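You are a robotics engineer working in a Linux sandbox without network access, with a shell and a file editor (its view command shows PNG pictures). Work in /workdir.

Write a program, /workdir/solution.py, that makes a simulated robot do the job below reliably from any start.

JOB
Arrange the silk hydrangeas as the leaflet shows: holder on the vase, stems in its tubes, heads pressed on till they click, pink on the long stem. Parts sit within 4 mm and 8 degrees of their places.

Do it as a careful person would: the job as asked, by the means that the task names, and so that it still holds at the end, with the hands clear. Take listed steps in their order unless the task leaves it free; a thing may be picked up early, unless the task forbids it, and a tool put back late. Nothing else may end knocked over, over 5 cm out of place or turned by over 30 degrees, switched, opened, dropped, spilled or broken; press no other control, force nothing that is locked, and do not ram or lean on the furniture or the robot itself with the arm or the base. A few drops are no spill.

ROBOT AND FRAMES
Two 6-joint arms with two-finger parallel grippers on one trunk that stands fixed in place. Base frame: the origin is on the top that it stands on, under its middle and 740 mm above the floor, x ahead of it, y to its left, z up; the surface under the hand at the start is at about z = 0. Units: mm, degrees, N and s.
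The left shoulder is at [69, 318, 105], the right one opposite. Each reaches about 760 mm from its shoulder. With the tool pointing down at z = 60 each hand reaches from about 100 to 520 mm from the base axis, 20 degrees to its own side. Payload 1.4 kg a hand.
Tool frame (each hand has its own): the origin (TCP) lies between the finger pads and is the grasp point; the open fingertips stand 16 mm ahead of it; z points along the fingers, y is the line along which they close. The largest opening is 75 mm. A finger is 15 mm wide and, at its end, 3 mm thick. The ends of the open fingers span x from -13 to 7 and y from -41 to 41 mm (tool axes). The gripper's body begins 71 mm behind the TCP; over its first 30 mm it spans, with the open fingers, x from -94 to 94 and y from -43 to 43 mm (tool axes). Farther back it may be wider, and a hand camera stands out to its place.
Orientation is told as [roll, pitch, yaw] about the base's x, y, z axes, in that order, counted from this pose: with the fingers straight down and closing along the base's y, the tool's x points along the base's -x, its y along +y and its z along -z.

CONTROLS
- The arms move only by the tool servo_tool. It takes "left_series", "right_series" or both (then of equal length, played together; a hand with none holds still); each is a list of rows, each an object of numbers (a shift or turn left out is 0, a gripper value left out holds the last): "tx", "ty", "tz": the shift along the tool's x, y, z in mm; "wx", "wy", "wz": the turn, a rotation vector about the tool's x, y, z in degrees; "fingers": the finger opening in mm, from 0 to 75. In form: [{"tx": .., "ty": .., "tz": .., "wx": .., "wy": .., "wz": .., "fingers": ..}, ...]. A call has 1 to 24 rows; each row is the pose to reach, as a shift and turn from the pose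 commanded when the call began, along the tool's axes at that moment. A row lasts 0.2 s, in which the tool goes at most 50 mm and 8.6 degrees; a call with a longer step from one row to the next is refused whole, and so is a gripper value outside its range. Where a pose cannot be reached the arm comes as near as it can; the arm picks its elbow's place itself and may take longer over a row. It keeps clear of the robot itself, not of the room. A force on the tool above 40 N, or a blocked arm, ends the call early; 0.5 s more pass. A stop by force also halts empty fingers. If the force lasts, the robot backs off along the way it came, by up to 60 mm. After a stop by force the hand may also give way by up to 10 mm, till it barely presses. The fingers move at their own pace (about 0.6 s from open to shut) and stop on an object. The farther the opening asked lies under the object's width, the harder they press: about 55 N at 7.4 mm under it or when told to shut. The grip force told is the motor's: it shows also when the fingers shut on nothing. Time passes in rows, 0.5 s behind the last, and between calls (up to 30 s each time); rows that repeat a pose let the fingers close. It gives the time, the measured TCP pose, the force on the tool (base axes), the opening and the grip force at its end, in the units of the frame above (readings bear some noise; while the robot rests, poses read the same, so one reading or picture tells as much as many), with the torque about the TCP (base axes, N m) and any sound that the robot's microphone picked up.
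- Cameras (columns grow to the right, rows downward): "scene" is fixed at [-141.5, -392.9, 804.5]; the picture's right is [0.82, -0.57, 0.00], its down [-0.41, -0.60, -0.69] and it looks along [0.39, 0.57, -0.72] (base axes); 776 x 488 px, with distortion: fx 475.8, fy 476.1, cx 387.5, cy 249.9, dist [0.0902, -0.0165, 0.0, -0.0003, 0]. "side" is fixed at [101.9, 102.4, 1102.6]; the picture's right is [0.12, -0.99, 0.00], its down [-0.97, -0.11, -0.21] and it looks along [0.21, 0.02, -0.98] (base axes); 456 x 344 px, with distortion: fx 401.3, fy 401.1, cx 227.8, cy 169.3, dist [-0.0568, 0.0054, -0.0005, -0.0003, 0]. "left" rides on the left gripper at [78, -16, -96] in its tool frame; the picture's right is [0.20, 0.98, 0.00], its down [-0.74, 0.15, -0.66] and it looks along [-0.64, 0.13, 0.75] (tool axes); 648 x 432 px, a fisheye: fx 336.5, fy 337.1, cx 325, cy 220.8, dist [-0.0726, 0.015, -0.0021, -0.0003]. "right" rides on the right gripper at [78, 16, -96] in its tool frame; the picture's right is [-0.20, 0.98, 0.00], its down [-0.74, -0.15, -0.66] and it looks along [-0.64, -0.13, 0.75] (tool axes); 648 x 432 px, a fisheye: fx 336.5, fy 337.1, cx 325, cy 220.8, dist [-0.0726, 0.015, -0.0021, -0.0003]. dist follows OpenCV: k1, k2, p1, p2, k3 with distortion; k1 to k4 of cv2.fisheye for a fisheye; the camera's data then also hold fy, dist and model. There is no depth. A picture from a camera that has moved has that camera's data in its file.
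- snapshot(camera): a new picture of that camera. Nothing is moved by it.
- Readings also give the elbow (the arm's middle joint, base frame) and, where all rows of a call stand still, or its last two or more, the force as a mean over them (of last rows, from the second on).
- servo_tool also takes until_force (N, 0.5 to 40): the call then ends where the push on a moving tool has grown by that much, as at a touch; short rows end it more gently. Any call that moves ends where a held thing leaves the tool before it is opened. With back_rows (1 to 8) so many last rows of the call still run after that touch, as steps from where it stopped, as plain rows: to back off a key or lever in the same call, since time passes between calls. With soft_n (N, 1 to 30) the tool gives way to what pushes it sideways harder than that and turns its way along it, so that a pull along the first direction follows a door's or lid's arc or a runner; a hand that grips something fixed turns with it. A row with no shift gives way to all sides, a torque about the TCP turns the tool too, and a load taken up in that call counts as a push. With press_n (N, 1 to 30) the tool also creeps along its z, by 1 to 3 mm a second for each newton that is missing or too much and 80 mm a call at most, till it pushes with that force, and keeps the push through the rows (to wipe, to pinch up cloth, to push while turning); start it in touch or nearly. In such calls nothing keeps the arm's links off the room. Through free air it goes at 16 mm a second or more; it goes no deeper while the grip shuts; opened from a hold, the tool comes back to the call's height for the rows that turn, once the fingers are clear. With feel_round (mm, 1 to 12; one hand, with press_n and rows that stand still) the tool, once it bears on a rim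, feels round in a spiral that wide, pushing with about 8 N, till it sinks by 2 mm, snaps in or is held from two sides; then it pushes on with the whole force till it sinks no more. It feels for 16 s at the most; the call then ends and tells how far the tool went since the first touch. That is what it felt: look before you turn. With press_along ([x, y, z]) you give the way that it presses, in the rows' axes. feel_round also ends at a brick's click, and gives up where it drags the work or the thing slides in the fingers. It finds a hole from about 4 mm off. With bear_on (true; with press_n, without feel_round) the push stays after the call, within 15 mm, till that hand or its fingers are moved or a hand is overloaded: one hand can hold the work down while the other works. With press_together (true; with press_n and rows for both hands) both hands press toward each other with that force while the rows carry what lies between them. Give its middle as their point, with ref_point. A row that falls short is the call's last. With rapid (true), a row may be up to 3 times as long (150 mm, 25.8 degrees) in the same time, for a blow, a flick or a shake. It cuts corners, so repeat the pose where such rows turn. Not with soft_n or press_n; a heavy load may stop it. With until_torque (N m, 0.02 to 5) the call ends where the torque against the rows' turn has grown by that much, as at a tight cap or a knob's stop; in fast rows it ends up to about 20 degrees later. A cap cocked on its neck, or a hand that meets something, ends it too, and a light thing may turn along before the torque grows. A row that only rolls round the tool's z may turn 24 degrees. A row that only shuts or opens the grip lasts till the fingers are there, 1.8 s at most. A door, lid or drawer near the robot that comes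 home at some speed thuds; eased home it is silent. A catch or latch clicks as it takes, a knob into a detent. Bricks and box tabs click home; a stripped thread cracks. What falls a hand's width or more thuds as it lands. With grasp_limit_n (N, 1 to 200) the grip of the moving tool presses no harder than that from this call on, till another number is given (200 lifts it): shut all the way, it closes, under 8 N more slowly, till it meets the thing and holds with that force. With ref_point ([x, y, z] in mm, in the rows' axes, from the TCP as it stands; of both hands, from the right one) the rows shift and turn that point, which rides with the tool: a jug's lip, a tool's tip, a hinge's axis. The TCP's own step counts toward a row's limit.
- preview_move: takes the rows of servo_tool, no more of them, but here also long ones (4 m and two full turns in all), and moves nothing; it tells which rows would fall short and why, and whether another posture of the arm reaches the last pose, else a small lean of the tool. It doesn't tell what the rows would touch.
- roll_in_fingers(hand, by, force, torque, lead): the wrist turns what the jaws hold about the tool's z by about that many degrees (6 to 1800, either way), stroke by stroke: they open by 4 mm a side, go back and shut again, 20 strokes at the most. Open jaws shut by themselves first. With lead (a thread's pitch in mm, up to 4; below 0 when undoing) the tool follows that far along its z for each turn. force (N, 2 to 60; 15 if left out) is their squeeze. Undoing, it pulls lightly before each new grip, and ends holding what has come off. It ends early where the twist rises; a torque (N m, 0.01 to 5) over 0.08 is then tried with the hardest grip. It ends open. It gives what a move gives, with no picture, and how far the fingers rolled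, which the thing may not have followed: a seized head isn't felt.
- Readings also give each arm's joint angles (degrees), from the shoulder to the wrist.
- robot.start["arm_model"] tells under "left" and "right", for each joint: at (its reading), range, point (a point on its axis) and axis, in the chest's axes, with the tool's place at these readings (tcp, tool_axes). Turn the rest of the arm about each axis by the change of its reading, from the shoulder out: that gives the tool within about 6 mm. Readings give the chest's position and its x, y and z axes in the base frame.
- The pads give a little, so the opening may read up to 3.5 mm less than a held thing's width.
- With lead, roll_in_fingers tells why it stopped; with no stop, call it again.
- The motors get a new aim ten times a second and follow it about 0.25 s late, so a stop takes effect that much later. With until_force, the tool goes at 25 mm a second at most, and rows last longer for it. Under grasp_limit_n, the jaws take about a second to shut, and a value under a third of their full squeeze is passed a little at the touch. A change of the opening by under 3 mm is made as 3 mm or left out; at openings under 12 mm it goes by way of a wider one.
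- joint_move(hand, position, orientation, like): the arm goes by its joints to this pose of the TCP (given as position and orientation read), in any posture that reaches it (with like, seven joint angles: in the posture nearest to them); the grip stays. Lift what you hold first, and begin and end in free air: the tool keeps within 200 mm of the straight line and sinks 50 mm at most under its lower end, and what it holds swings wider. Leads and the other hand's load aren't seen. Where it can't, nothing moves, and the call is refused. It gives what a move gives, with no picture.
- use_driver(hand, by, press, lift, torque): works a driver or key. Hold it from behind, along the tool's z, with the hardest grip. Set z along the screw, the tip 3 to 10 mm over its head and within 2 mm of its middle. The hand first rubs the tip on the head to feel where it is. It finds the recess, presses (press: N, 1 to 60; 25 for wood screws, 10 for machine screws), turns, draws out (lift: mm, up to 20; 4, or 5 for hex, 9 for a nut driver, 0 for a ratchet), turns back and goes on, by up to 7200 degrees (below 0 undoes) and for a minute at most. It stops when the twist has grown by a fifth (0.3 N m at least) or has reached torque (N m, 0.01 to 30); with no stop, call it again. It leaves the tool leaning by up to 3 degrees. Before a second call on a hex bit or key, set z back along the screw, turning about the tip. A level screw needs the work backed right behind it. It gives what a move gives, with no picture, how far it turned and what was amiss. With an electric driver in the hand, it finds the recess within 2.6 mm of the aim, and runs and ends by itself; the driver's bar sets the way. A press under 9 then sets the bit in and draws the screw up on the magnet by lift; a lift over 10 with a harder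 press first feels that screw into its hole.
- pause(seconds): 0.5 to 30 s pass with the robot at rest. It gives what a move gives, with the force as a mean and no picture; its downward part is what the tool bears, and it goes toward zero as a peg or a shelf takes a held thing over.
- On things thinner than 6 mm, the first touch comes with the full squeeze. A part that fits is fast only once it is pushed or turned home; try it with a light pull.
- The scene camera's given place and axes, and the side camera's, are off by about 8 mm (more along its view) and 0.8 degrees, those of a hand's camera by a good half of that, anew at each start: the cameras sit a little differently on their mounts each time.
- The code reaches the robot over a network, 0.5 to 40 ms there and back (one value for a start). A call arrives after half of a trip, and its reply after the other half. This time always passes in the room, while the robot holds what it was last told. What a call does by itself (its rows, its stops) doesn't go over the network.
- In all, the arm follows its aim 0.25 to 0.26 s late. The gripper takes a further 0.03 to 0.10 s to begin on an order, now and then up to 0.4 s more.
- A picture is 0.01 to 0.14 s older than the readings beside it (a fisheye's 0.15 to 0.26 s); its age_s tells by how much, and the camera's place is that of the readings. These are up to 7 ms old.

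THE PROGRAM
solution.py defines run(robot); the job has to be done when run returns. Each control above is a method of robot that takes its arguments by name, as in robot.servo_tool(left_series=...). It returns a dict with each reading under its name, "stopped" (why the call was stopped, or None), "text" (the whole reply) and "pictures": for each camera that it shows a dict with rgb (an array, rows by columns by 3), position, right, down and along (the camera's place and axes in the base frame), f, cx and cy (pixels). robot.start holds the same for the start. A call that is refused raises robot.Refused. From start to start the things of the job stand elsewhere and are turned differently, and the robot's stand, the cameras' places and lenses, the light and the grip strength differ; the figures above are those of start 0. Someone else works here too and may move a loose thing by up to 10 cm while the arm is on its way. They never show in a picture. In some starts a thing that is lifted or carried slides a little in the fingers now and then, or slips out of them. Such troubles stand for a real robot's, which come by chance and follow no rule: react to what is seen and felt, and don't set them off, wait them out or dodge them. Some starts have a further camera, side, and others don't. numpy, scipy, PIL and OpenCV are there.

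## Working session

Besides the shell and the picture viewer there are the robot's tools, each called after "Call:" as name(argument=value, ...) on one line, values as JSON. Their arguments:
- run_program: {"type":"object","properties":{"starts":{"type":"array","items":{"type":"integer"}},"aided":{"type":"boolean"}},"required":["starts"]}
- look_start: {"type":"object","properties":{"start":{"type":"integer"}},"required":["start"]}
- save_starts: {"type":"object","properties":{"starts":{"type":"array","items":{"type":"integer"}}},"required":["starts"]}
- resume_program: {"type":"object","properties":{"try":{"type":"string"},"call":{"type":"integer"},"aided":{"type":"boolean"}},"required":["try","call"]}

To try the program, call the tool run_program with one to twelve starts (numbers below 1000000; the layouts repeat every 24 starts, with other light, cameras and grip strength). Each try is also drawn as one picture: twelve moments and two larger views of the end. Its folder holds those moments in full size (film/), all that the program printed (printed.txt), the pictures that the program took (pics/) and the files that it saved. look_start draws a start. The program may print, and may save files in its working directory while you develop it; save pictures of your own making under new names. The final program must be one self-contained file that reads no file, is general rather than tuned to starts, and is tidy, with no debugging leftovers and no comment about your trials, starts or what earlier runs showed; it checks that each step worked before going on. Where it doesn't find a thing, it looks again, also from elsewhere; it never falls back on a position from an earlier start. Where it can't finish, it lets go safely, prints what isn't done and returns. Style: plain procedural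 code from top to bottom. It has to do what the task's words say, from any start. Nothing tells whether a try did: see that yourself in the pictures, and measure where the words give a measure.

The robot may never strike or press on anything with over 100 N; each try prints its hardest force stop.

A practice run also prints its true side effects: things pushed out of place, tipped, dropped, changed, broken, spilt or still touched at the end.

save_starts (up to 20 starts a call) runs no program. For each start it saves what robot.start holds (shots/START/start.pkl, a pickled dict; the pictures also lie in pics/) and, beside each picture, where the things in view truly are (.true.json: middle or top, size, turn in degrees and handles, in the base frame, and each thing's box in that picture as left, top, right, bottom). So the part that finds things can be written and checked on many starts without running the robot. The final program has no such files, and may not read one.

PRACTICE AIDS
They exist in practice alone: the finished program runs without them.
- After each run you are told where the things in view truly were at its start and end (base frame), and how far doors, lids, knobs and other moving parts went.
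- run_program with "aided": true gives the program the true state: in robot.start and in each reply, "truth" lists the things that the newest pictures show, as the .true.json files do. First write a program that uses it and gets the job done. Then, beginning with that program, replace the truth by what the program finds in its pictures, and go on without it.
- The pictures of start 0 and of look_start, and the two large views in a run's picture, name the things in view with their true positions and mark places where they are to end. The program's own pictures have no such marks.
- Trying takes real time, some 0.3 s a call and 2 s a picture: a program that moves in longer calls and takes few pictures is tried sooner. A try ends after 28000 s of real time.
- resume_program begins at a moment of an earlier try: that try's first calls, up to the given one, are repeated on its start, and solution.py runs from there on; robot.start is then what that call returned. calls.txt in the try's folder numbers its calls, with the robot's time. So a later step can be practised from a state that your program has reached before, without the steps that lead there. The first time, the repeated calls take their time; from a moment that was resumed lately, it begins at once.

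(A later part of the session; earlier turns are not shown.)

```bash
cd /workdir; cat src/80_handle.py src/90_run.py; cat dev2.py tr.sh
```

```text
# ---------------------------------------------------------------- taking a part and leaving it

def draw_back(arm, opening):
    """Opens the fingers and takes them straight away from what lay between them."""
    part = arm.held
    if part is not None:
        part.pose, part.arm, arm.held = pose_of(part), None, None
    hold(arm, 2, fingers=opening)
    arm.droop = np.zeros(6)
    creep(arm, np.eye(4), tool_of(arm) @ shift(z=-STAND_OFF), 15, 3)


def shut_on(part, arm, tool):
    """Shuts the fingers at a pose; a little higher if they catch on the edge of a board."""
    kind = part.kind
    for rise in (0, 2, 4):
        if norm(creep(arm, np.eye(4), lifted(tool, rise * UP))[:3]) > 3.5:
            break
        hold(arm, 3, fingers=0, grasp_limit_n=kind.squeeze)
        if arm.width < 0.45 * kind.thickness:
            break
        if arm.width < 1.2 * kind.thickness + 2:
            return
        hold(arm, 2, fingers=kind.opening)
    raise Setback(f"the fingers missed the {kind.name}")


def take(part, plan):
    """Shuts the fingers on a part, after looking once more that it is still there."""
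    arm, kind = plan.arm, part.kind
    part.tried.append(plan)
    park(other(arm))
    travel(arm, joints_for(arm, part.pose @ inv(plan.grip) @ shift(z=-STAND_OFF)))
    hold(arm, 2, fingers=kind.opening)
    view = snapshot(arm)
    if coverage(part, evidence(part, [view])) < 0.4 or not confirm(part, part.views + [view], 1):
        raise Setback(f"the {kind.name} has moved")
    try:
        shut_on(part, arm, part.pose @ inv(plan.grip))
    except Setback:
        draw_back(arm, kind.opening)
        raise
    if upright(part):  # a head's peg stays behind
        world.sockets = np.vstack([world.sockets, (*part.pose[:2, 3], 22, 8)])
    part.pose, part.arm, arm.held = inv(tool_of(arm)) @ part.pose, arm, part


def slipped(part):
    return part.arm.width < 0.3 * part.kind.thickness


def see_in_hand(part):
    """Looks how a part lies in the fingers; with the other hand as well if it has slid."""
    views = [snapshot(part.arm)]
    if slipped(part) or not (confirm(part, views, 1.5) or confirm(part, views + look_at(part), 12)):
        raise Setback(f"the {part.kind.name} has slipped in the fingers")


def lift(part):
    """Raises a gripped part clear of what it rested on."""
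    pose = pose_of(part)
    creep(part.arm, part.pose, lifted(pose, (part.kind.depth + APPROACH) * way_out(pose)), 6, 2)
    see_in_hand(part)


def lay_down(part, plan):
    arm = part.arm
    park(other(arm))
    travel(arm, joints_for(arm, stations(part.pose, plan.goal, part.kind.depth + APPROACH)[2]))
    see_in_hand(part)
    creep(arm, part.pose, plan.goal)
    draw_back(arm, part.kind.opening)
    part.tried = []


# ---------------------------------------------------------------- putting a part in its place

def sight(part, watching=False):
    """Measures a part together with its support, from two sides. A hand may be watching already."""
    entry = part.support.pose @ part.seat @ shift(z=part.kind.depth)
    points = carry(entry, np.outer([-20, 0, 15, 40], UP))
    views = [snapshot(other(part.arm))] if watching else []
    while len(views) < 2:
        views.append(look(free_arms(), points, entry[:3, 2], views))
    if part.arm is not None:
        views.append(snapshot(part.arm))
    for each in (part, part.support):
        if not any(confirm(each, views, reach) and each.fit > 0.35 for reach in (1.5 if watching else 4, 12)):
            raise Setback(f"the {each.kind.name} is not where it should be")
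    measure([part, part.support], views, 1.5)


def misfit(part):
    """How far a part is off its place: sideways, lengthways, in tilt and, for a stem, in turn."""
    pose = inv(part.support.pose @ part.seat) @ pose_of(part)
    turn = turn_of(pose) if is_stem(part.kind) else 0
    return np.array([norm(pose[:2, 3]), abs(pose[2, 3]), angle(pose[:3, 2], UP), abs(turn)])


def line_up(part, turn):
    """Brings a held part just over the mouth of its place. Returns the pose that it is to go on to."""
    arm, kind, watching = part.arm, part.kind, False
    for attempt in range(6):
        sight(part, watching)
        goal = part.support.pose @ part.seat @ turn
        if choose(part, None, goal[None], np.zeros(1), 0.5) is None:
            raise Setback(f"the {kind.name} lies badly in the fingers")
        watching = make_room(arm, joints_for(arm, stations(part.pose, goal, kind.depth + APPROACH)))
        off = to_step(inv(goal @ shift(z=kind.depth + 5)) @ pose_of(part))
        left = creep(arm, part.pose, goal @ shift(z=kind.depth + 5), 10, 0.8)
        if norm(off[:2]) < 2 and abs(off[2]) < 4 and norm(off[3:5]) < 3 + attempt and norm(left[:2]) < 1.5:
            return goal
    raise Setback(f"the {kind.name} does not line up")


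def press_on(head):
    """Pushes toward the middle of the vase's foot, so that the vase cannot tip."""
    sight(head)
    if np.any(misfit(head)[:2] > [3.5, 8.5]):
        raise Setback(f"the {head.kind.name} has missed the pin")
    foot = world.parts[0].pose[:3, 3] - VASE_HEIGHT * UP
    press(head.arm, head.pose[:3, 3], unit(foot - pose_of(head)[:3, 3]))
    if not head.clicked:
        raise Setback(f"the {head.kind.name} did not click")


def put_in(part, plan):
    """A head is pressed on. The others are let go just short of their place, and settle into it."""
    arm, kind = part.arm, part.kind
    q = joints_for(arm, stations(part.pose, plan.goal, kind.depth + APPROACH))
    park(other(arm))
    travel(arm, q[2])
    make_room(arm, q)
    above = tool_of(arm)
    try:
        goal = line_up(part, inv(part.support.pose @ part.seat) @ plan.goal)
        left = creep(arm, part.pose, goal @ shift(z=8 if is_stem(kind) else 4), 3, 0.9)
        if left[2] > 0.4 * kind.depth:
            raise Setback(f"the {kind.name} does not go in")
        if is_head(kind):
            press_on(part)
    except Setback:
        if not part.clicked:
            creep(arm, part.pose, pose_of(part) @ shift(z=(inv(pose_of(part)) @ above @ part.pose)[2, 3]), 6, 2)
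            raise
    draw_back(arm, kind.opening)
    part.tried = []


def twist(stem):
    """Turns a gripped stem in its tube until its leaves point outward."""
    try:
        see_in_hand(stem)
        pose = pose_of(stem)
        creep(stem.arm, stem.pose, pose @ spin("z", -turn_of(inv(stem.support.pose @ stem.seat) @ pose)), 5, 0.7)
    finally:
        draw_back(stem.arm, stem.kind.opening)


# ---------------------------------------------------------------- the job

def take_breath():
    """Lets both arms come to rest, and notes what is no longer in the fingers."""
    for arm in world.arms:
        arm.claim = np.zeros((0, 4))
        hold(arm)
        if arm.held is not None and slipped(arm.held):
            lose(arm.held)
        if arm.adrift:
            park(arm)


def in_place(part, limits=(20, 20, 180, 180)):
    return part.arm is None and part.pose is not None and np.all(misfit(part) <= limits)


def sits_right(part):
    """Whether a part that should be at its place is seen to be there."""
    if not in_place(part):
        return False
    sight(part)
    if is_stem(part.kind):  # its turn shows best from above
        view = look(free_arms(), carry(part.pose, LEAF_EDGE[::4]), 1.4 * part.pose[:3, :2], part.views)
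        part.pose = part.pose @ spin("z", leaf_turn(part.pose, part.pose, evidence(part, part.views + [view])))
    return in_place(part, part.kind.limits)


def deliver(part):
    """Brings a held part to its place, or else to a spot where it can be taken with a better grip."""
    plan = choose(part, None, *seats(part, 3000), 2.0)
    if plan is not None:
        return put_in(part, plan)
    plan = stopover(part)
    if plan is None:
        raise Setback(f"there is no spot to lay the {part.kind.name} down")
    lay_down(part, plan)


def work_at(part):
    """One go at bringing a part to its place, from wherever it is."""
    if part.arm is not None:
        deliver(part)
    elif is_stem(part.kind) and in_place(part, [*part.kind.limits[:3], 20]):
        take(part, plan_for(part))
        twist(part)
    else:
        take(part, plan_for(part))
        lift(part)
        deliver(part)


def install(part, support, seat):
    """Works at one part until it is seen to sit in its place, or until a head has clicked on."""
    part.support, part.seat, part.done, upset = support, seat, False, False
    for _ in range(14):
        try:
            take_breath()
            if part.clicked:
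                support.kind, part.pose, part.done = flower_kind(support.kind, part.kind), None, True
                return
            if upset:
                locate_vase()
            if part.arm is None and (upset or not in_place(part)):
                locate(part)
            upset = False
            part.done = not is_head(part.kind) and sits_right(part)
            if part.done:
                return
            work_at(part)
        except Setback as setback:
            print(f"Trying again: {setback}.")
            upset = True
    raise Setback(f"the {part.kind.name} does not get into its place")


def arrange():
    vase, holder, *heads = world.parts[:5]
    stems = sorted(world.parts[5:], key=lambda stem: -stem.kind.length)
    locate_vase()
    install(holder, vase, np.eye(4))
    tubes = TUBES[np.argsort(-(holder.pose @ TUBES)[:, 0, 3])]
    for stem, tube in list(zip(stems, tubes)) * 2:  # a later stem may have brushed an earlier one
        install(stem, holder, tube @ shift(z=-TUBE_DEPTH))
    for head, stem in zip(heads, stems):
        install(head, stem, shift(z=stem.kind.length - PIN))
        install(stem, holder, stem.seat)
    for stem in stems[:2]:
        install(stem, holder, stem.seat)


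def clear_hands():
    """Lays down what is still held and draws both arms back."""
    for arm in world.arms * 2:
        try:
            take_breath()
            plan = arm.held and choose(arm.held, None, *resting_places(arm.held, 5000), 1.0)
            if plan:
                lay_down(arm.held, plan)
            park(arm)
        except Setback as setback:
            print(f"While clearing the hands: {setback}.")


def run(robot):
    set_up(robot)
    try:
        take_stock(look_round())
        arrange()
    except Setback as setback:
        print(f"Giving up: {setback}.")
    clear_hands()
    left = [part.kind.name for part in world.parts[1:] if not part.done] if world.parts else ["all parts"]
    print("Not in place: " + ", ".join(left) + "." if left else "The posy is finished.")
"tracing wrapper for development runs"
import os;os.environ['OMP_NUM_THREADS']='1';os.environ['OPENBLAS_NUM_THREADS']='1'
import pickle,time,sys,traceback,copy,resource,numpy as np,cv2
cv2.setNumThreads(1)
import posy as P
np.set_printoptions(precision=1,suppress=True,linewidth=200)
W=P.world;trace=open('trace.txt','w',buffering=1);events=[];depth=[0];state=P.Record(t=0,calls=0,pics=0,truth=None)
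def say(*a): print('%5.0f %4d'%(state.t,state.calls),'  '*depth[0]+' '.join(map(str,a)),file=trace)
class Logger:
    def __init__(s,robot): s.r=robot;s.start=robot.start;s.Refused=robot.Refused;s.log=[];s.spent=0
    def __getattr__(s,name):
        def f(**k):
            t=time.time();r=getattr(s.r,name)(**k);s.spent+=time.time()-t;state.calls+=1;state.t=r.get('t',state.t)
            rr=dict(r);rr['pictures']={c:{a:b for a,b in v.items() if a!='rgb'} for c,v in r.get('pictures',{}).items()}
            s.log.append((name,k,rr,[a.sent for a in W.arms]))
            if name=='servo_tool' and sys._getframe(2).f_code.co_name=='press': h=next(iter(k))[:-7];say('push',np.array(r[h+'_position']),np.array(r[h+'_force']))
            if name=='snapshot': state.pics+=1;state.truth=r.get('truth')
            if r.get('stopped') or any(w in r['text'] for w in ('heard','out of reach')): say('!!',r.get('stopped'),'|',' '.join(l for l in r['text'].split('\n') if not l.startswith(('left','right','chest','t:','stops so')))[:300])
            return r
        return f
def brief(x):
    if isinstance(x,P.Record):
        if hasattr(x,'kind'): return '<%s %d>'%(x.kind.name,[p is x for p in W.parts].index(True))
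        if hasattr(x,'mount'): return x.name
        if hasattr(x,'rgb'): return 'v%d%s'%(x.number,x.arm.name[0])
        if hasattr(x,'grip'): return 'plan(%s cost %.1f grip %s)'%(x.arm.name,x.cost,P.to_step(x.grip))
    if isinstance(x,np.ndarray): return str(x) if x.size<8 else '.'
    if isinstance(x,(list,tuple)): return '['+' '.join(map(brief,x))+']' if len(x)<6 else '[..]'
    if isinstance(x,(float,np.floating)): return '%.2f'%x
    return str(x)
def where(p):
    if p.pose is None: return 'none'
    T=P.pose_of(p);return '%s az %.0f tilt %.1f%s'%(T[:3,3],np.degrees(np.arctan2(T[1,2],T[0,2])),P.angle(T[:3,2],P.UP),'')
def keep(name,parts,views):
    events.append(dict(name=name,t=state.t,call=state.calls,parts=[[p is x for p in W.parts].index(True) for x in parts],kinds=[p.kind.name for p in W.parts],held=[p.arm and p.arm.name for p in W.parts],truth=state.truth,
        views=[dict(number=v.number,arm=v.arm.name,camera=v.camera,lens=v.lens,focal=v.focal,centre=v.centre,states=copy.deepcopy(v.states),poses=[None if p.pose is None else P.pose_of(p,v) for p in W.parts]) for v in views]))
def wrap(name,enter=False,after=None):
    if not hasattr(P,name): return
    f=getattr(P,name)
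    def g(*a,**k):
        if enter: say(name,*map(brief,a));depth[0]+=1
        t=time.process_time();before=[p.pose for p in W.parts] if hasattr(W,'parts') else []
        try: r=f(*a,**k)
        except P.Setback as e:
            say(name,'SETBACK',e);raise
        finally: depth[0]-=enter
        extra=after(r,a,before) if after else ''
        t=time.process_time()-t
        if extra is not None and (not enter or r is not None or extra): say(name,*(() if enter else [brief(x) for x in a if brief(x)!='.']),'' if r is None else '-> '+brief(r),extra,'(%.0fs)'%t if t>1.5 else '')
        return r
    setattr(P,name,g)
def moved(p,before):
    b=before[[q is p for q in W.parts].index(True)]
    return where(p)+('' if b is None or p.pose is None else ' moved %s'%P.to_step(np.linalg.inv(b)@p.pose))
def a_snap(r,a,b): r.number=state.calls
def a_confirm(r,a,b): keep('confirm',[a[0]],a[1]);return ' '.join(notes)+' => '+moved(a[0],b)+(notes.clear() or '')
notes=[]
def a_like(r,a,b): notes.append('(fit %.2f cov %.2f)'%(getattr(a[0],'fit',0),r))
def a_measure(r,a,b):
    if len(a[0])<2: return None
    keep('measure',a[0],a[1]);return ' ; '.join(moved(p,b)+' fit %.2f'%p.fit for p in a[0])
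def a_hold(r,a,b):
    if depth[0]>1 and len(a)>1: say('hold',a[0].name,'width %.1f'%a[0].width)
def install_hooks():
    wrap('snapshot',after=a_snap);wrap('confirm',after=a_confirm);wrap('coverage',after=a_like);wrap('measure',after=a_measure);wrap('hold',after=a_hold)
    wrap('search',after=lambda r,a,b:where(a[0]));wrap('creep',after=lambda r,a,b:'F %s'%np.array(W.readings[a[0].name+'_force']));wrap('misfit')
    wrap('choose',after=lambda r,a,b:None if sys._getframe(2).f_code.co_name=='stopover' else '');wrap('reset_command');wrap('lose');wrap('make_room',after=lambda r,a,b:None if r else 'PARKED');wrap('press');wrap('find_way',after=lambda r,a,b:'NO WAY' if r is None else None)
    for n in 'take_stock install locate take lift lay_down put_in line_up sight press_on draw_back stopover plan_for twist locate_vase clear_hands'.split(): wrap(n,True)
def checkpoint(name):
    r=W.robot;W.robot=None
    saved=[(p,getattr(p,'views',[])) for p in W.parts]
    for p,_ in saved: p.views=[]
    pickle.dump((W,P.dice.bit_generator.state,state.calls),open(f'ck_{state.calls}.pkl','wb'));W.robot=r;say('checkpoint',name)
    for p,v in saved: p.views=v
def restore(path,robot):
    w,d,state.calls=pickle.load(open(path,'rb'));W.__dict__.update(w.__dict__);W.robot=robot;P.dice.bit_generator.state=d
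    import ev;kinds=ev.KIND
    for p in W.parts: p.kind=kinds[p.kind.name];p.__dict__.setdefault('place',None);p.__dict__.setdefault('clicked',False)
def logged(robot,f):
    install_hooks();L=Logger(robot);t0=time.time();inner=P.install
    def install(part,*a):
        W.count=getattr(W,'count',0);checkpoint([p is part for p in W.parts].index(True));W.count+=1
        try: return inner(part,*a)
        finally: save()
    def save(): pickle.dump(L.log,open('log.pkl','wb'));pickle.dump(events,open('events.pkl','wb'))
    P.install=install
    try: f(L)
    except P.Setback as e: print("GAVE UP",e)
    except Exception: traceback.print_exc(file=sys.stdout,limit=-3)
    finally:
        save();print('calls',state.calls,'pics',state.pics,'real %.0f robot %.0f cpu %.0f mem %d'%(time.time()-t0,L.spent,time.process_time(),resource.getrusage(0).ru_maxrss/1e3))
def resume(robot,spec,call):
    "the world as it was after a call of an earlier whole run"
    import glob,ev
    run=ev.folder(spec);L=ev.log(run);first=int(open(run+'/first.txt').read()) if os.path.exists(run+'/first.txt') else 0
    cks=[(int(l.split()[1]),l.split()[-1]) for l in open(run+'/trace.txt') if ' checkpoint ' in l and int(l.split()[1])<=call]
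    path=f'{run}/ck_{cks[-1][0]}.pkl' if cks else open(run+'/from.txt').read();restore(path,robot);at=state.calls
    open('from.txt','w').write(path);open('first.txt','w').write(str(call))
    for n,k,r,s in L[max(at-first,0):call-first]:
        if 'left_position' in r: P.take_readings(r)
    if call>at:
        for a,s in zip(W.arms,L[call-first][3]): a.sent=s
        e=[e for e in ev.events(run) if e['call']<=call][-1];v=e['views'][-1]
        for p,T,h in zip(W.parts,v['poses'],e['held']):
            p.pose,p.arm=T,None
            if h: p.arm=W.arms[h=='right'];p.arm.held=p;p.pose=np.linalg.inv(v['states'][h].tool)@T
    state.calls=call
def carry_on(spec,call):
    "a program that goes on from a checkpoint"
    def go(robot):
        resume(robot,spec,call);inner=P.install;skip=[W.count]
        def install(*a):
            if skip[0]: skip[0]-=1
            else: inner(*a)
        P.install=install;lv=P.locate_vase;P.locate_vase=lambda:None if skip[0] else lv()
        P.set_up=P.take_stock=lambda *a:None;P.look_round=lambda:None;P.run(robot)
    return go

def with_drops(plan):
    "practice only: opens the fingers part way along a carry; plan maps a part's index to the share of the way"
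    inner=P.follow
    def follow(arm,way,settle=4):
        k=None if arm.held is None else [p is arm.held for p in W.parts].index(True)
        if k not in plan: return inner(arm,way,settle)
        q=P.true_joints(arm);share=plan.pop(k);inner(arm,[q+share*(way[0]-q)],0);say('DROP',k,P.core_of(arm.held))
        P.hold(arm,2,fingers=75);P.hold(arm,1,fingers=0);raise P.Setback('dropped on purpose')
    P.follow=follow
def start_number(): return int(os.getcwd().split('start')[-1].split('_')[0]) if 'start' in os.getcwd() else -1
#!/bin/bash
# tr.sh RUN:START FROMCALL TOCALL
d=$(python -c "
import glob;n,s='$1'.split(':');print([f for f in glob.glob('/workdir/runs/%03d_*'%int(n)) if f.split('start')[1].split('_')[0]==s][0])")
awk -v a=${2:-0} -v b=${3:-99999} '$2>=a && $2<=b' $d/trace.txt | cut -c7- | sed -E 's/ +/ /g; s/\[ /[/g; s/ \]/]/g; s/(short|long) stem/stem/g; s/ head / /g' | grep -v -E "(line_up|put_in|install|take|sight) SETBACK" | cut -c1-${4:-230}
```

```bash
cd /workdir; cat src/45_parts.py src/46_find.py
```

```text
# ---------------------------------------------------------------- the parts

# Each kind has balls that fill it and rods whose edges can be seen. Its z runs up through it, from the
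# vase's rim, the underside of the holder's disc, a stem's foot or the mouth of a head's socket.
# A stem's x points between its leaves, and a tube's x outward.
TUBES = spin("z", np.array([0, 120, 240])) @ shift(22, 0, 42.5) @ spin("y", 17)
VASE_HEIGHT, PLUG, TUBE_DEPTH, LEAF, PIN, BLOOM = 80.0, 9.5, 30.0, 2.0, 10.5, 44.0
GREEN, GOLD, PURPLE, WHITE, WOOD = range(5)


def ring(count, radius, z, size):
    return np.c_[radius * heading(np.arange(count) * 360 / count) + z * UP, np.full(count, size)]


def rod(low, high, radius, sides=0, low_rim=0, high_rim=0, pose=np.eye(4), hollow=False, flare=0.0):
    """A cylinder or slender cone along z, and how many points of each side and of each rim are looked for."""
    marks = [(low + (high - low) * (k + 0.5) / sides, 0, side) for k in range(sides) for side in (-1, 1)]
    for z, end, count in ((low, -1, low_rim), (high, 1, high_rim)):
        marks += [(z, end, 2 * np.pi * (k + 0.5) / count) for k in range(count)]
    return Record(pose=pose, low=low, high=high, radius=radius, hollow=hollow, flare=flare, marks=np.array(marks))


def new_kind(name, colour, balls, rods, core, sights, green=0, **more):
    """A search starts from its core, and a picture of it should show its sights. Its last balls may be green.

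    It is nowhere thicker than bulk, leans by lean when it rests, and goes depth far into its place.
    The fingers open to opening for it, shut on thickness and press with squeeze newtons.
    In its place it may be off by its limits: sideways, lengthways, in tilt and in turn.
    """
    colours = np.array([colour] * (len(balls) - green) + [GREEN] * green)
    usual = dict(domes=(), freedom=(1, 1, 1, 2, 2, 3), length=0, bloom=0, lean=0)
    return Record(name=name, colour=colour, colours=colours, balls=balls, rods=rods, core=np.array(core, float),
                  sights=np.array(sights, float), **(usual | more))


def on_leaves(spots):
    """Points on both leaves of a stem, given along a leaf's rib and across it, away from the other leaf."""
    return np.array([out * heading(rib) + np.sign(rib) * across * heading(rib + 90) + (42.2 + 0.18 * out) * UP
                     for rib in (-35, 30) for out, across in spots])


LEAF_EDGE = on_leaves([(16.5, 11.3), (21, 13.3), (26.5, 13.8), (32.5, 12.6), (36, 10.6), (39.5, 8.4), (43.5, 6.2),
                       (47.5, 3), (50, 0), (47.5, -3), (43.5, -6.2), (39.5, -8.4), (36, -10.6), (32.5, -12.6)])


def stem_kind(name, length):
    leaves = on_leaves([(12, 0), (20, -9), (20, 9), (29, -11), (29, 0), (29, 11), (38, -6), (38, 6), (47, 0)])
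    leaves, neck = np.insert(leaves, 3, LEAF, 1), length - PIN
    balls = np.vstack([np.linspace((0, 0, 3, 3), (0, 0, neck - 2, 3), int(neck / 7)), (0, 0, length - 2.1, 2.1), leaves])
    rods = [rod(2, neck - 6, 3, int(length / 5)), rod(neck - 1.5, neck, 4.7, 1, 0, 10), rod(neck + 1, length - 2, 2.1, 3)]
    return new_kind(name, GREEN, balls, rods, (0, 0, 44, 3), [(0, 0, 5), (25, 0, 47), (0, 0, 70), (0, 0, length)],
                    domes=[(3, -3), (length - 2.1, 2.1)],
                    length=length, bulk=24, lean=50, depth=TUBE_DEPTH, opening=22, thickness=6, squeeze=40,
                    limits=[3.5, 3.5, 7, 4.5])


def socket_at(height):
    return rod(height, height + 13, 6, 7, 14, flare=0.08)


def head_kind(name, colour):
    petals = np.c_[26 * heading(137.5 * np.arange(24), np.degrees(np.arcsin(np.linspace(-0.8, 0.97, 24)))), [3] * 24]
    balls = np.vstack([(0, 0, BLOOM, 27), petals + [0, 0, BLOOM, 0], [(0, 0, z, 5.5) for z in (4, 8, 12)]])
    return new_kind(name, colour, balls, [socket_at(0)], (0, 0, BLOOM, 22), [(0, 0, 4), (0, 0, 75)], green=3,
                    bloom=BLOOM, bulk=33, depth=PIN, opening=75, thickness=55, squeeze=30)


def flower_kind(stem, head):
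    """A head that has clicked on is one with its stem."""
    neck = stem.length - PIN
    balls = np.vstack([head.balls + [0, 0, neck, 0], stem.balls])
    return new_kind(head.name.replace("head", "flower"), head.colour, balls, [stem.rods[0], socket_at(neck)],
                    head.core + [0, 0, neck, 0], stem.sights, green=3 + len(stem.balls), length=stem.length,
                    bloom=neck + BLOOM, bulk=head.bulk, lean=75, depth=stem.depth, opening=head.opening,
                    thickness=head.thickness, squeeze=head.squeeze, limits=[3.5, 3.5, 7, 5.5])


VASE = new_kind(
    "vase", PURPLE, np.vstack([ring(8, 22, -7, 5), ring(10, 30, -24, 12), ring(14, 38, -41, 13), (0, 0, -40, 30)]),
    [rod(-4, 0, 30.8, 0, 0, 40), rod(-1, 0, 24, 0, 0, 40, hollow=True)],
    (0, 0, -36, 30), ring(4, 50, -20, 0)[:, :3], freedom=(1, 1, 0.05, 0, 0, 0), bulk=60)
HOLDER = new_kind(
    "holder", GOLD, np.vstack([ring(9, 23.5, 5, 5.5), ring(6, 13, 0.3, 9.5),
                               *carry_balls(TUBES, np.array([(0, 0, z, 6.9) for z in (-5, -14, -23)]))]),
    [rod(0, 9.6, 29, 1, 36, 36), rod(-PLUG, 0, 22, 2, 30)] + [rod(-36, 0, 6.9, 8, 0, 14, tube) for tube in TUBES],
    (0, 0, 8, 12), [*TUBES[:, :3, 3], (0, 0, 10)], bulk=33, depth=PLUG, opening=30, thickness=13.8,
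    squeeze=40, limits=[3, 3, 4, 0])
LONG_STEM, SHORT_STEM = stem_kind("long stem", 135), stem_kind("short stem", 98)
PINK_HEAD, WHITE_HEAD = head_kind("pink head", PURPLE), head_kind("white head", WHITE)


def is_head(kind):
    return kind is PINK_HEAD or kind is WHITE_HEAD


def is_stem(kind):
    return kind.length > 0


def known_parts():
    return [part for part in world.parts if part.pose is not None]


def core_of(part):
    return carry(pose_of(part), part.kind.core[None, :3])[0]


def pose_of(part, view=None):
    """Where a part is, or was at the time of a picture. A held part's own pose counts from the tool."""
    return carrier_of(part, view) @ part.pose


def carrier_of(part, view):
    if part.arm is None:
        return np.eye(4)
    return tool_of(part.arm) if view is None else view.states[part.arm.name].tool


def upright(part):
    """Whether a part can only be standing straight: the vase, or a head that is as high as on its peg."""
    return part.kind is VASE or (is_head(part.kind) and part.arm is None and 48 < core_of(part)[2] < 72)


def straighten(part):
    if upright(part):
        part.pose = shift(*core_of(part) - part.kind.core[:3])


def balls_of(part, view=None):
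    return carry_balls(pose_of(part, view), part.kind.balls)


# ---------------------------------------------------------------- finding a part by its colour

MAP = np.stack(np.meshgrid(np.arange(0, 740, 2.0), np.arange(-760, 800, 2.0), [0.0]), -1)[:, :, 0]


def smooth(view):
    return cv2.GaussianBlur(view.rgb.astype(np.float32), (0, 0), 0.7)


def colour_depths(view):
    """For each colour, how many pixels deep each pixel lies in a patch of it; below 0 outside."""
    if not hasattr(view, "depths"):
        red, green, blue = np.moveaxis(np.log(smooth(view) + 6), -1, 0)
        red, blue = red - green, blue - green
        tint, warmth = 0.84 * red + 0.54 * blue, 0.54 * red - 0.84 * blue  # wood and greys have no tint
        tint -= np.median(tint[view.clear & (abs(tint) < 0.12)])
        grain = cv2.GaussianBlur(abs(green - cv2.GaussianBlur(green, (0, 0), 2.5)), (0, 0), 3)
        masks = [(tint < -0.11) & (red < 0.14 - 0.6 * tint), (tint < -0.085) & (red > 0.08), tint > 0.14,
                 (abs(tint) < 0.11) & (warmth < 0.27) & (green > 3.9) & (grain > 0.018),
                 (abs(tint) < 0.12) & (warmth > 0.19)]
        depths = []
        for mask, largest_hole in zip(masks, (100, 1000, 2000, 1500, 250)):
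            holes = ndimage.label(~mask)[0]
            mask = (mask | (np.bincount(holes.ravel()) < largest_hole)[holes]).astype(np.uint8)
            inside, outside = (cv2.distanceTransform(m, cv2.DIST_L2, 5) for m in (mask, 1 - mask))
            depths.append(np.clip(inside - outside + 0.5 - mask, -200, 200).astype(np.float16))
        view.depths = np.stack(depths, -1)
    return view.depths


def broadened(balls):
    """A leaf is thin, but it hides as much as larger balls would."""
    return np.where(balls[:, 3:] == LEAF, balls + [0, 0, 0, 4.5], balls)


def in_the_way(part, view):
    """Balls for the other arm and the other parts at the time of a picture."""
    state = view.states[other(view.arm).name]
    return broadened(np.vstack([arm_balls(other(view.arm), state.joints, state.width), MAST_BALLS]
                               + [balls_of(p, view) for p in known_parts() if p is not part]))


def evidence(part, views):
    """For each picture: the camera as seen from what carries the part, and the colours' depths.

    They are NaN where something else may hide the part or account for the colour.
    """
    found = []
    for view in views:
        taken, balls = (~view.clear).astype(np.uint8), in_the_way(part, view)
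        ways = balls[:, :3] - view.camera[:3, 3]
        balls, ways = balls[angle(ways, view.camera[:3, 2]) < 70], ways[angle(ways, view.camera[:3, 2]) < 70]
        for pixel, size in zip(project(view, balls[:, :3]), view.focal[0] * balls[:, 3] / norm(ways, axis=1)):
            cv2.circle(taken, pixel.round().astype(int).tolist(), int(size + 1), 1, -1)
        depths = colour_depths(view).copy()
        depths[taken > 0] = np.nan
        found.append(Record(camera=inv(carrier_of(part, view)) @ view.camera, lens=view.lens,
                            focal=view.focal, centre=view.centre, depths=depths, loose=part.arm is None))
    return found


def agreement(kind, balls, colours, pictures, slack):
    """How well sets of balls lie within their colours: near 1 if all do, below 0 if many do not."""
    total, seen, middles = 0, 0, balls[..., :3].mean(-2, keepdims=True)
    for picture in pictures:
        scale = norm(balls[..., :3] - picture.camera[:3, 3], axis=-1) / picture.focal[0]
        depths = pick(picture.depths, project(picture, balls[..., :3]))
        depth = depths[..., np.arange(len(colours)), colours] * scale
        miss = np.maximum(balls[..., 3] - depth, depth - kind.bulk).clip(0) / (slack + scale)
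        covered = (colours != kind.colour) & (depths[..., kind.colour] > 0)
        covered |= picture.loose and behind_leaflet(middles, picture.camera[:3, 3])
        weight = (np.isfinite(depth) & ~covered) / (0.4 + scale) ** 2
        total, seen = total + np.nan_to_num(2 / (1 + miss ** 2) - 1) * weight, seen + weight
    scores = total / (seen + 0.5)
    return np.minimum(scores, 4 * scores).mean(-1)


def best_pose(kind, poses, pictures, reach):
    """Breeds poses for a kind, in steps that shrink from reach. Returns the best and its score."""
    core = shift(*kind.core[:3])
    for size in np.geomspace(reach, 0.3, 16):
        scores = agreement(kind, carry_balls(poses, kind.balls), kind.colours, pictures, 0.7 + size)
        order = np.argsort(-scores)[:16]
        best, score = poses[order[0]], scores[order[0]]
        steps = dice.standard_t(3, (12, len(order), 6)) * (dice.random((12, len(order), 6)) < 0.5)
        steps *= size * np.linspace(0, 1, 12)[:, None, None] * kind.freedom
        poses = (poses[order] @ core @ from_step(steps) @ inv(core)).reshape(-1, 4, 4)
    return best, score


def on_table(points, inset=0):
    inside = pick(world.table, (points[..., :2] - MAP[0, 0, :2]) / 2) > inset
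    return inside & (leaflet_gaps(np.insert(points, 3, inset, -1)) > 8)


def search(part, views, place=None):
    """Looks for a loose part near a place, or else all over the table. Sets its pose and returns the score."""
    kind, points = part.kind, []
    pictures, core = evidence(part, views), shift(*kind.core[:3])
    for picture in pictures:
        pixels = np.argwhere(picture.depths[..., kind.colour] > 0.4 * kind.core[3])[:, ::-1]
        ways = rays(picture, dice.permutation(pixels)[:3000]) @ picture.camera[:3, :3].T
        ways = ways[ways[:, 2] < -0.1]
        drops = dice.uniform(0, 80, len(ways)) - picture.camera[2, 3]
        points.append(picture.camera[:3, 3] + ways * (drops / ways[:, 2])[:, None])
    points = np.insert(np.vstack(points), 3, kind.core[3], 1)
    taken = np.array([(*core_of(p), 15 - kind.core[3]) for p in known_parts() if p is not part]).reshape(-1, 4)
    points = points[on_table(points[:, :3], kind.core[3]) & (gaps(points, taken) > 0)]
    if place is not None:
        points = points[norm(points[:, :2] - place[:2], axis=1) < 170]
    shown = np.array([np.isfinite(pick(p.depths, project(p, points[:, :3]))[:, 0])
                      & ~behind_leaflet(points[:, :3], p.camera[:3, 3]) for p in pictures])
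    trust = np.minimum(shown.sum(0) / min(len(views), 5), 1)
    votes = agreement(kind, points[:, None], kind.colours[:1], pictures, 3.0) * trust
    order, best = np.argsort(-votes)[:np.sum(votes > 0.15)], -9
    for _ in range(7):
        if len(order) == 0 or best > 0.7:
            break
        first, near = order[0], norm(points[order] - points[order[0]], axis=1) < 60
        nearest = sorted((p for p, shows in zip(pictures, shown[:, first]) if shows),
                         key=lambda p: norm(p.camera[:3, 3] - points[first, :3]))[:8]
        centres, order = dice.choice(points[order[near][:100], :3], 900), order[~near]
        anchors = inv(core @ shift(z=(kind.colour == GREEN) * dice.uniform(-40, 70, 900)))  # anywhere along a stem
        resting = lifted(spin("z", dice.uniform(0, 360, 900)) @ spin("y", kind.lean), centres) @ anchors
        if kind is VASE:
            resting[:, 2, 3] = VASE_HEIGHT
        found = [best_pose(kind, resting, nearest, 10)]
        if kind is not VASE and found[0][1] < 0.7:
            anyhow = frame(centres, dice.normal(size=(900, 3)), dice.normal(size=(900, 3))) @ anchors
            pose, score = best_pose(kind, anyhow, nearest, 12)
            turned = best_pose(kind, (pose @ core @ spin("x", 180) @ inv(core))[None], nearest, 5)
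            found += [(pose, score - 0.03), (turned[0], turned[1] - 0.03)]
        for pose, score in found:
            centre = carry_balls(pose, kind.core[None])
            if score * trust[first] > best and gaps(centre, taken) > 0 and on_table(centre[:, :3], kind.core[3]):
                part.pose, best = pose, score * trust[first]
    if best > 0:
        straighten(part)
    return best


def level(vase, views):
    """Raises both arms' feet so that the table, on which the vase stands, lies at z = 0."""
    for arm in world.arms:
        arm.home = lifted(arm.home, (VASE_HEIGHT - vase.pose[2, 3]) * UP)
    for view in views:
        develop(view)
    vase.pose[2, 3] = VASE_HEIGHT


def find_leaflet(spots, views):
    """The leaflet is the sloping plane ahead that holds the most landmarks. Its pale face is 420 mm wide."""
    spots = spots[(spots[:, 0] > 400) & (spots[:, 0] < 760) & (spots[:, 2] > 15) & (spots[:, 2] < 290)]
    trios = dice.choice(spots, (3000, 3))
    normals = unit(np.cross(trios[:, 1] - trios[:, 0], trios[:, 2] - trios[:, 0]))
    normals *= np.sign(normals[:, 2:])
    inliers = abs(normals @ spots.T - dot(normals, trios[:, 0])[:, None]) < 3
    best = np.argmax(inliers.sum(1) * (angle(normals, heading(180, 34)) < 22))
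    spots = spots[inliers[best]]
    normal = np.linalg.eigh(np.cov(spots.T))[1][:, 0]
    normal *= np.sign(normal[2])
    face = frame(spots.mean(0), normal, np.cross(UP, normal))
    face = face @ shift(np.percentile(carry(inv(face), spots)[:, 0], [1, 99]).mean())
    strip, steps = (face @ shift(np.arange(-263, 264)[:, None], np.arange(-100, 60, 8)))[..., :3, 3], 0
    for view in views:
        pixels = project(view, strip)
        blue = np.where(pick(view.clear, pixels), pick(view.rgb[..., 2], pixels), np.nan)
        steps += np.nansum(np.clip(blue[6:] - blue[:-6], -40, 40), 1)
    world.leaflet = Record(pose=face @ shift(np.argmax(steps[:-420] - steps[420:]) - 50), half_width=213, top=272)


def map_table(views):
    """Notes how far each cell lies inside the table's edge, and where the stems' empty sockets stand.

    The sockets are wood on wood, but the holes in their tops show as dark dots.
    """
    lines = [np.ones((1, 15)), np.ones((15, 1)), np.eye(11), np.eye(11)[::-1]]
    tops, covered, darkness, seen = np.array([MAP + z * UP for z in (30, 34, 38)]), 0, 0, 0
    for view in views:
        depths, ways = colour_depths(view), view.camera[:3, 3] - MAP
        pixels, warm = project(view, MAP), np.delete(depths, WHITE, 2).max(2) > 0
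        covered += (pick(warm, pixels) - 0.5) * pick(view.clear, pixels) * unit(ways)[..., 2] ** 2
        light = np.log(smooth(view)[..., 0] + 6)
        dots = np.min([cv2.morphologyEx(light, cv2.MORPH_BLACKHAT, line.astype(np.uint8)) for line in lines], 0)
        dots *= cv2.blur(np.float32(depths[..., WOOD] > 0), (15, 15)) > 0.6
        pixels = project(view, tops)
        good = pick(view.clear, pixels) & (norm(ways, axis=-1) < 480) & (unit(ways)[..., 2] > 0.45)
        darkness, seen = darkness + good * pick(cv2.dilate(dots.clip(0, 0.6), np.ones((5, 5))), pixels), seen + good
    patches = ndimage.label(ndimage.binary_opening(covered > 0, iterations=12))[0]
    table = ndimage.binary_fill_holes(patches == 1 + np.bincount(patches.ravel())[1:].argmax())
    world.table = 2 * ndimage.distance_transform_edt(table)
    votes = ndimage.gaussian_filter(darkness / (seen + 1.5), (0, 1, 1)).max(0) * on_table(MAP)
    for _ in range(3):
        x, y, _ = place = MAP.reshape(-1, 3)[votes.argmax()]
        world.sockets = np.vstack([world.sockets, (x, y, 14, 11), (x, y, 25, 11)])
        votes[norm(MAP - place, axis=-1) < 40] = 0


# ---------------------------------------------------------------- measuring parts by their outlines

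def outline(kind, eye):
    """Points on a kind's visible edges, and the edges' directions, all in its own axes."""
    points, along = [], []
    for piece in kind.rods:
        x, y, height = carry(inv(piece.pose), eye[None])[0]
        z, end, turn = piece.marks.T
        grazing = np.arccos(min(piece.radius / np.hypot(x, y), 1))
        shown = (end == 0) | (np.cos(turn) > np.cos(grazing)) | (end * (height - z) > 0)
        if piece.hollow:
            shown = end * (height - z) > 0.15 * np.hypot(x, y)
        outward = heading(np.degrees(np.arctan2(y, x) + np.where(end == 0, turn * grazing, turn)))
        radius = piece.radius + piece.flare * (z[:, None] - piece.low)
        points.append(carry(piece.pose, radius * outward + z[:, None] * UP)[shown])
        along.append(np.where(end[:, None] == 0, UP, np.cross(UP, outward))[shown] @ piece.pose[:3, :3].T)
    for z, radius in kind.domes:
        facing = frame(z * UP, eye - z * UP, radius * UP)
        points.append(carry(facing, abs(radius) * heading([-45, -15, 15, 45])))
        along.append(heading([45, 75, 105, 135]) @ facing[:3, :3].T)
    return np.vstack(points), np.vstack(along)


def hidden(points, eye, rods, balls):
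    """Whether a rod (with its pose) or a ball stands between each point and the eye."""
    ways, length = unit(eye - points), norm(eye - points, axis=1)
    offsets, size = balls[:, None, :3] - points, balls[:, 3:]
    ahead = dot(offsets, ways)
    covered = ((ahead > size) & (ahead < length - size) & (dot(offsets, offsets) - ahead ** 2 < size ** 2)).any(0)
    for piece, pose in rods:
        start, way = carry(inv(pose), points), ways @ pose[:3, :3] + 1e-9
        a, b = dot(way[:, :2], way[:, :2]), dot(start[:, :2], way[:, :2])
        root = np.sqrt(np.maximum(b ** 2 - a * (dot(start[:, :2], start[:, :2]) - (piece.radius - 0.3) ** 2), 0))
        ends = (np.array([[piece.low + 0.3], [piece.high - 0.3]]) - start[:, 2]) / way[:, 2]
        covered |= np.minimum((root - b) / a, ends.max(0)) > np.maximum((-root - b) / a, ends.min(0)).clip(0)
    return covered


def find_edges(part, view, offset, span):
    """For the part's visible outline: how far off, up to span pixels, the picture's edges lie, and the slopes
    of that distance by the part's pose and by the picture's offset. NaN where there is no edge."""
    pose, eye = pose_of(part, view), view.camera[:3, 3]
    points, along = outline(part.kind, carry(inv(pose), eye[None])[0])
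    pixels = project(view, carry(pose, points))
    rods = [(piece, pose_of(p, view) @ piece.pose) for p in known_parts() for piece in p.kind.rods
            if not piece.hollow and (p.kind is not VASE or p is not part)]
    balls = np.vstack([in_the_way(part, view), carry_balls(pose, part.kind.balls)])
    shown = pick(view.clear, pixels) & ~hidden(carry(pose, points), eye, rods, balls - [0, 0, 0, 1])
    points, along, pixels = points[shown], along[shown], pixels[shown]
    if not shown.any():
        return np.zeros(0), np.zeros((0, 8))
    slopes = (project(view, carry(pose, points + 0.01 * np.eye(3)[:, None])) - pixels) / 0.01
    tangent = unit(np.einsum("inj,ni->nj", slopes, along))
    normal = tangent[:, ::-1] * [1, -1]
    steps = np.arange(-span - 1, span + 1.01, 0.25)
    line = (pixels + offset)[:, None] + steps[:, None] * normal[:, None]
    lines = np.vstack([line + k * tangent[:, None] for k in (-1, 0, 1)]).astype(np.float32)
    profile = cv2.remap(smooth(view), lines, None, cv2.INTER_LINEAR).reshape(3, len(line), -1, 3).mean(0)
    contrast = norm(profile[:, 6:] - profile[:, :-6], axis=2)
    before, middle, after = contrast[:, :-2], contrast[:, 1:-1], contrast[:, 2:]
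    where = steps[4:-4] + 0.125 * (after - before) / np.maximum(2 * middle - before - after, 1e-6)
    appeal = np.sqrt(middle) * np.exp(-0.5 * (steps[4:-4] / span) ** 2)
    appeal *= (middle >= np.maximum(before, after)) & (middle > 5)
    misses = np.where(appeal.any(1), where[np.arange(len(where)), appeal.argmax(1)], np.nan)
    gradient = np.einsum("inj,nj->ni", slopes, normal)
    return misses, np.c_[gradient, np.radians(np.cross(points - part.kind.core[:3], gradient)), normal]


def measure(parts, views, spread=2.0):
    """Fits the parts' poses to the edges in the pictures; each may move by about the spread, and each
    picture may be off a little for all of them alike. Notes on each part what share of its outline fits."""
    count = 6 * len(parts)
    spreads = [np.repeat([spread, 1e-3 if upright(part) else 1.5 * spread], 3) for part in parts]
    stiffness = np.concatenate(spreads + [np.full(2 * len(views), 0.8)]) ** -2.0
    moved = np.zeros(len(stiffness))
    for span in (8, 5, 3.5, 2.5, 2, 1.5):
        misses, rows, owners = [], [], []
        for i, part in enumerate(parts):
            for k, view in enumerate(views):
                slots = np.r_[6 * i:6 * i + 6, count + 2 * k, count + 2 * k + 1]
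                miss, slopes = find_edges(part, view, moved[slots[6:]], span)
                misses, owners = misses + [miss], owners + [i] * len(miss)
                rows.append(slopes @ np.eye(len(moved))[slots])
        misses, rows, step = np.nan_to_num(np.concatenate(misses), nan=99), np.vstack(rows), 0 * moved
        for _ in range(6):
            weights = (1 + ((misses - rows @ step) / (0.5 * span)) ** 2) ** -2 / (0.35 * span) ** 2
            normal = (rows.T * weights) @ rows + np.diag(stiffness)
            step = np.linalg.solve(normal, rows.T @ (weights * misses) - stiffness * moved)
        moved += step
        for i, part in enumerate(parts):
            core = shift(*part.kind.core[:3])
            part.pose = part.pose @ core @ from_step(step[6 * i:6 * i + 6]) @ inv(core)
    fitting = abs(misses - rows @ step) < 0.8
    for i, part in enumerate(parts):
        part.fit = fitting[np.equal(owners, i)].sum() / (owners.count(i) + 5)


def coverage(part, pictures):
    """The share of a part's visible balls that lie on their colour."""
    balls, colours = carry_balls(part.pose, part.kind.balls), part.kind.colours
    depths = np.array([pick(p.depths, project(p, balls[:, :3]))[np.arange(len(balls)), colours] for p in pictures])
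    return (np.sum(depths > -2) + 1) / (np.isfinite(depths).sum() + 2)


def leaf_turn(pose, expected, pictures):
    """How far a stem has to be turned for the edges of its leaves to lie on the edges of the green."""
    turns = np.arange(-20, 20.1, 0.5)
    edges = carry(pose @ spin("z", turns), LEAF_EDGE)
    belief = -2 * np.log(1 + ((turns + turn_of(inv(expected) @ pose)) / 8) ** 2)
    for picture in pictures:
        scale = norm(edges - picture.camera[:3, 3], axis=-1) / picture.focal[0]
        misses = pick(picture.depths[..., GREEN], project(picture, edges)) * scale
        hits = np.ma.masked_invalid(1 / (1 + (misses / (1 + scale)) ** 2) / (0.4 + scale) ** 2)
        belief += (hits - hits.mean(0)).filled(0).sum(1) / 1.5
    return np.average(turns, weights=np.exp(belief - belief.max()))


def confirm(part, views, reach=5.0):
    """Whether the pictures show the part about where it is thought to be; if so, it is measured.

    Its outline is fitted both from there and from where its colours lie, and the better fit counts.
    """
    kind, before, pictures, options = part.kind, part.pose, evidence(part, views), []
    for part.pose in [before, best_pose(kind, before[None], pictures, reach)[0]]:
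        straighten(part)
        measure([part], views)
        pose = part.pose @ spin("z", leaf_turn(part.pose, before, pictures) if is_stem(kind) else 0)
        if is_head(kind):  # it is round, so it keeps the turn that it was given
            pose = pose @ spin("z", -turn_of(inv(before) @ pose))
        score = agreement(kind, carry_balls(pose, kind.balls), kind.colours, pictures, 2.0)
        options.append((part.fit + 0.3 * score - 0.03 * len(options), part.fit, pose))
    _, part.fit, part.pose = max(options, key=lambda option: option[0])
    found = coverage(part, pictures) > (0.45 if part.fit > 0.6 else 0.6) and (part.fit > 0.42 or is_head(kind))
    part.pose, part.views = part.pose if found else before, views
    return found


def showing(point, views, count=10):
    """The nearest pictures that have a point in view."""
    views = [view for view in views if pick(view.clear, project(view, point))]
    return sorted(views, key=lambda view: norm(view.camera[:3, 3] - point))[:count]
```

```bash
cd /workdir; grep -n "DROP\|checkpoint" runs/026_*start38*/trace.txt | head -30; ls runs | tail -9
```

```text
21:  252  167 checkpoint 1
69:  376  258 checkpoint 5
143:  616  422 checkpoint 6
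163:  684  469     DROP 6 [288.1 429.   95.9]
214:  860  586 checkpoint 7
238:  935  624     DROP 7 [280.2 447.2 203.5]
025_start5
026_start18
026_start26
026_start30
026_start31
026_start35
026_start36
026_start38
026_start43
```

```bash
cd /workdir; grep -n "DROP\|checkpoint" runs/026_*start36*/trace.txt | head -30; cat ev.py
```

```text
21:  254  169 checkpoint 1
40:  310  208     DROP 1 [ 185.  -195.2   53.2]
149:  628  430 checkpoint 7
258:  984  672 checkpoint 5
282: 1071  729     DROP 5 [176.8 434.9  75.2]
374: 1413  954 checkpoint 6
444: 1679 1124 checkpoint 7
476: 1768 1183 checkpoint 5
485: 1794 1198 checkpoint 6
494: 1814 1213 checkpoint 2
546: 1980 1326 checkpoint 7
576: 2074 1390 checkpoint 3
594: 2143 1438     DROP 3 [ 444.5 -124.5  205.6]
"views of logged events:  ev.py RUN CALL[,CALL] [half] "
import os;os.environ['OMP_NUM_THREADS']='1'
import sys,pickle,glob,numpy as np,cv2,dev,tools,posy as P
KIND={k.name:k for k in (P.VASE,P.HOLDER,P.LONG_STEM,P.SHORT_STEM,P.PINK_HEAD,P.WHITE_HEAD,P.flower_kind(P.LONG_STEM,P.PINK_HEAD),P.flower_kind(P.SHORT_STEM,P.WHITE_HEAD))}
def folder(r):
    n,s=r.split(':');return [f for f in glob.glob('/workdir/runs/%03d_*'%int(n)) if f.split('start')[1].split('_')[0]==s][0]
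def events(run): return pickle.load(open(run+'/events.pkl','rb'))
def log(run): return pickle.load(open(run+'/log.pkl','rb'))
def world(run):
    ck=sorted(glob.glob(run+'/ck_*.pkl'),key=os.path.getmtime)
    if not ck: ck=[open(run+'/from.txt').read()]
    w=pickle.load(open(ck[-1],'rb'))[0];P.world.__dict__.update(w.__dict__)
    for p in P.world.parts: p.kind=KIND[p.kind.name]
_files={}
def image(run,number,arm):
    if run not in _files:
        L=log(run);first=int(open(run+'/first.txt').read()) if os.path.exists(run+'/first.txt') else 0
        calls=[first+i+1 for i,e in enumerate(L) if e[0]=='snapshot']
        F=sorted((f for f in glob.glob(run+'/pics/*.png') if not f.split('/')[-1].startswith('000')),key=lambda f:int(f.split('/')[-1].split('_')[0]))
        _files[run]=dict(zip(calls,F[-len(calls):] if first else F))
    return tools.rd(_files[run][number]) if number in _files[run] else np.zeros((432,648,3),np.uint8)
def view(run,v):
    arm=P.world.arms[v['arm']=='right'];V=P.Record(**v);V.arm=arm;V.rgb=image(run,v['number'],v['arm']);P.develop(V);V.camera=v['camera'];V.states=v['states'];return V
def setup(run,e):
    "the world's parts as after the event; returns parts and views"
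    V=[view(run,v) for v in e['views']]
    for p,k,T in zip(P.world.parts,e['kinds'],V[-1].poses): p.kind,p.pose,p.arm=KIND[k],T,None
    for i,p in enumerate(P.world.parts):
        if e.get('held') and e['held'][i]: p.arm=P.world.arms[e['held'][i]=='right'];p.pose=np.linalg.inv(V[-1].states[p.arm.name].tool)@p.pose
    return [P.world.parts[i] for i in e['parts']],V
def find(run,call,name=None): return [e for e in events(run) if e['call']==call and name in (None,e['name'])][-1]
def survey(run,calibrated=True):
    "the first 34 views of a run, with the arms calibrated (cached)"
    L=log(run)
    if L[0][0]=='start': L=L[1:]
    R=P.Record(start=next(e[2] for e in L if 'left_position' in e[2]));P.set_up(R);V=[]
    F=sorted((f for f in glob.glob(run+'/pics/*.png') if not f.split('/')[-1].startswith('000')),key=lambda f:int(f.split('/')[-1].split('_')[0]))
    for i,(n,k,r,sent) in enumerate(L):
        if n=='snapshot':
            r['pictures'][k['camera']]['rgb']=tools.rd(F[len(V)]);R.snapshot=lambda camera:r
            V.append(P.snapshot(P.world.arms[k['camera']=='right']));V[-1].number=i+1;V[-1].arm.sample=V[-1]
            if len(V)==34: break
        elif 'left_position' in r: P.take_readings(r)
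    if not os.path.exists(run+'/cal2.pkl'):
        spots=P.calibrate(V);pickle.dump(([a.calibration for a in P.world.arms],spots),open(run+'/cal2.pkl','wb'))
    c,spots=pickle.load(open(run+'/cal2.pkl','rb'))
    for a,k in zip(P.world.arms,c): a.calibration=k
    for v in V: P.develop(v)
    return V,spots
if __name__=='__main__':
    half=float(sys.argv[1]);balls='b' in sys.argv[2];ims=[];cols=int(sys.argv[2][-1])
    for spec in sys.argv[3:]:
        r,calls=spec.split('@');run=folder(r);world(run)
        for c in calls.split(','):
            parts,V=setup(run,find(run,int(c)))
            for v in V[-3:]:
                T=P.pose_of(parts[0],v);X=T[:3,3] if len(parts)>1 else P.carry(T,parts[0].kind.core[None,:3])[0]
                im=dev.overlay(v,parts,X,half,360,balls=balls,edges='n' not in sys.argv[2]);cv2.putText(im,'%s v%d%s %.0f'%(r,v.number,v.arm.name[0],np.linalg.norm(v.camera[:3,3]-X)),(4,14),0,.5,(255,255,255),1);ims.append(im)
    tools.mosaic(ims,cols,'tmp/a.png')
```

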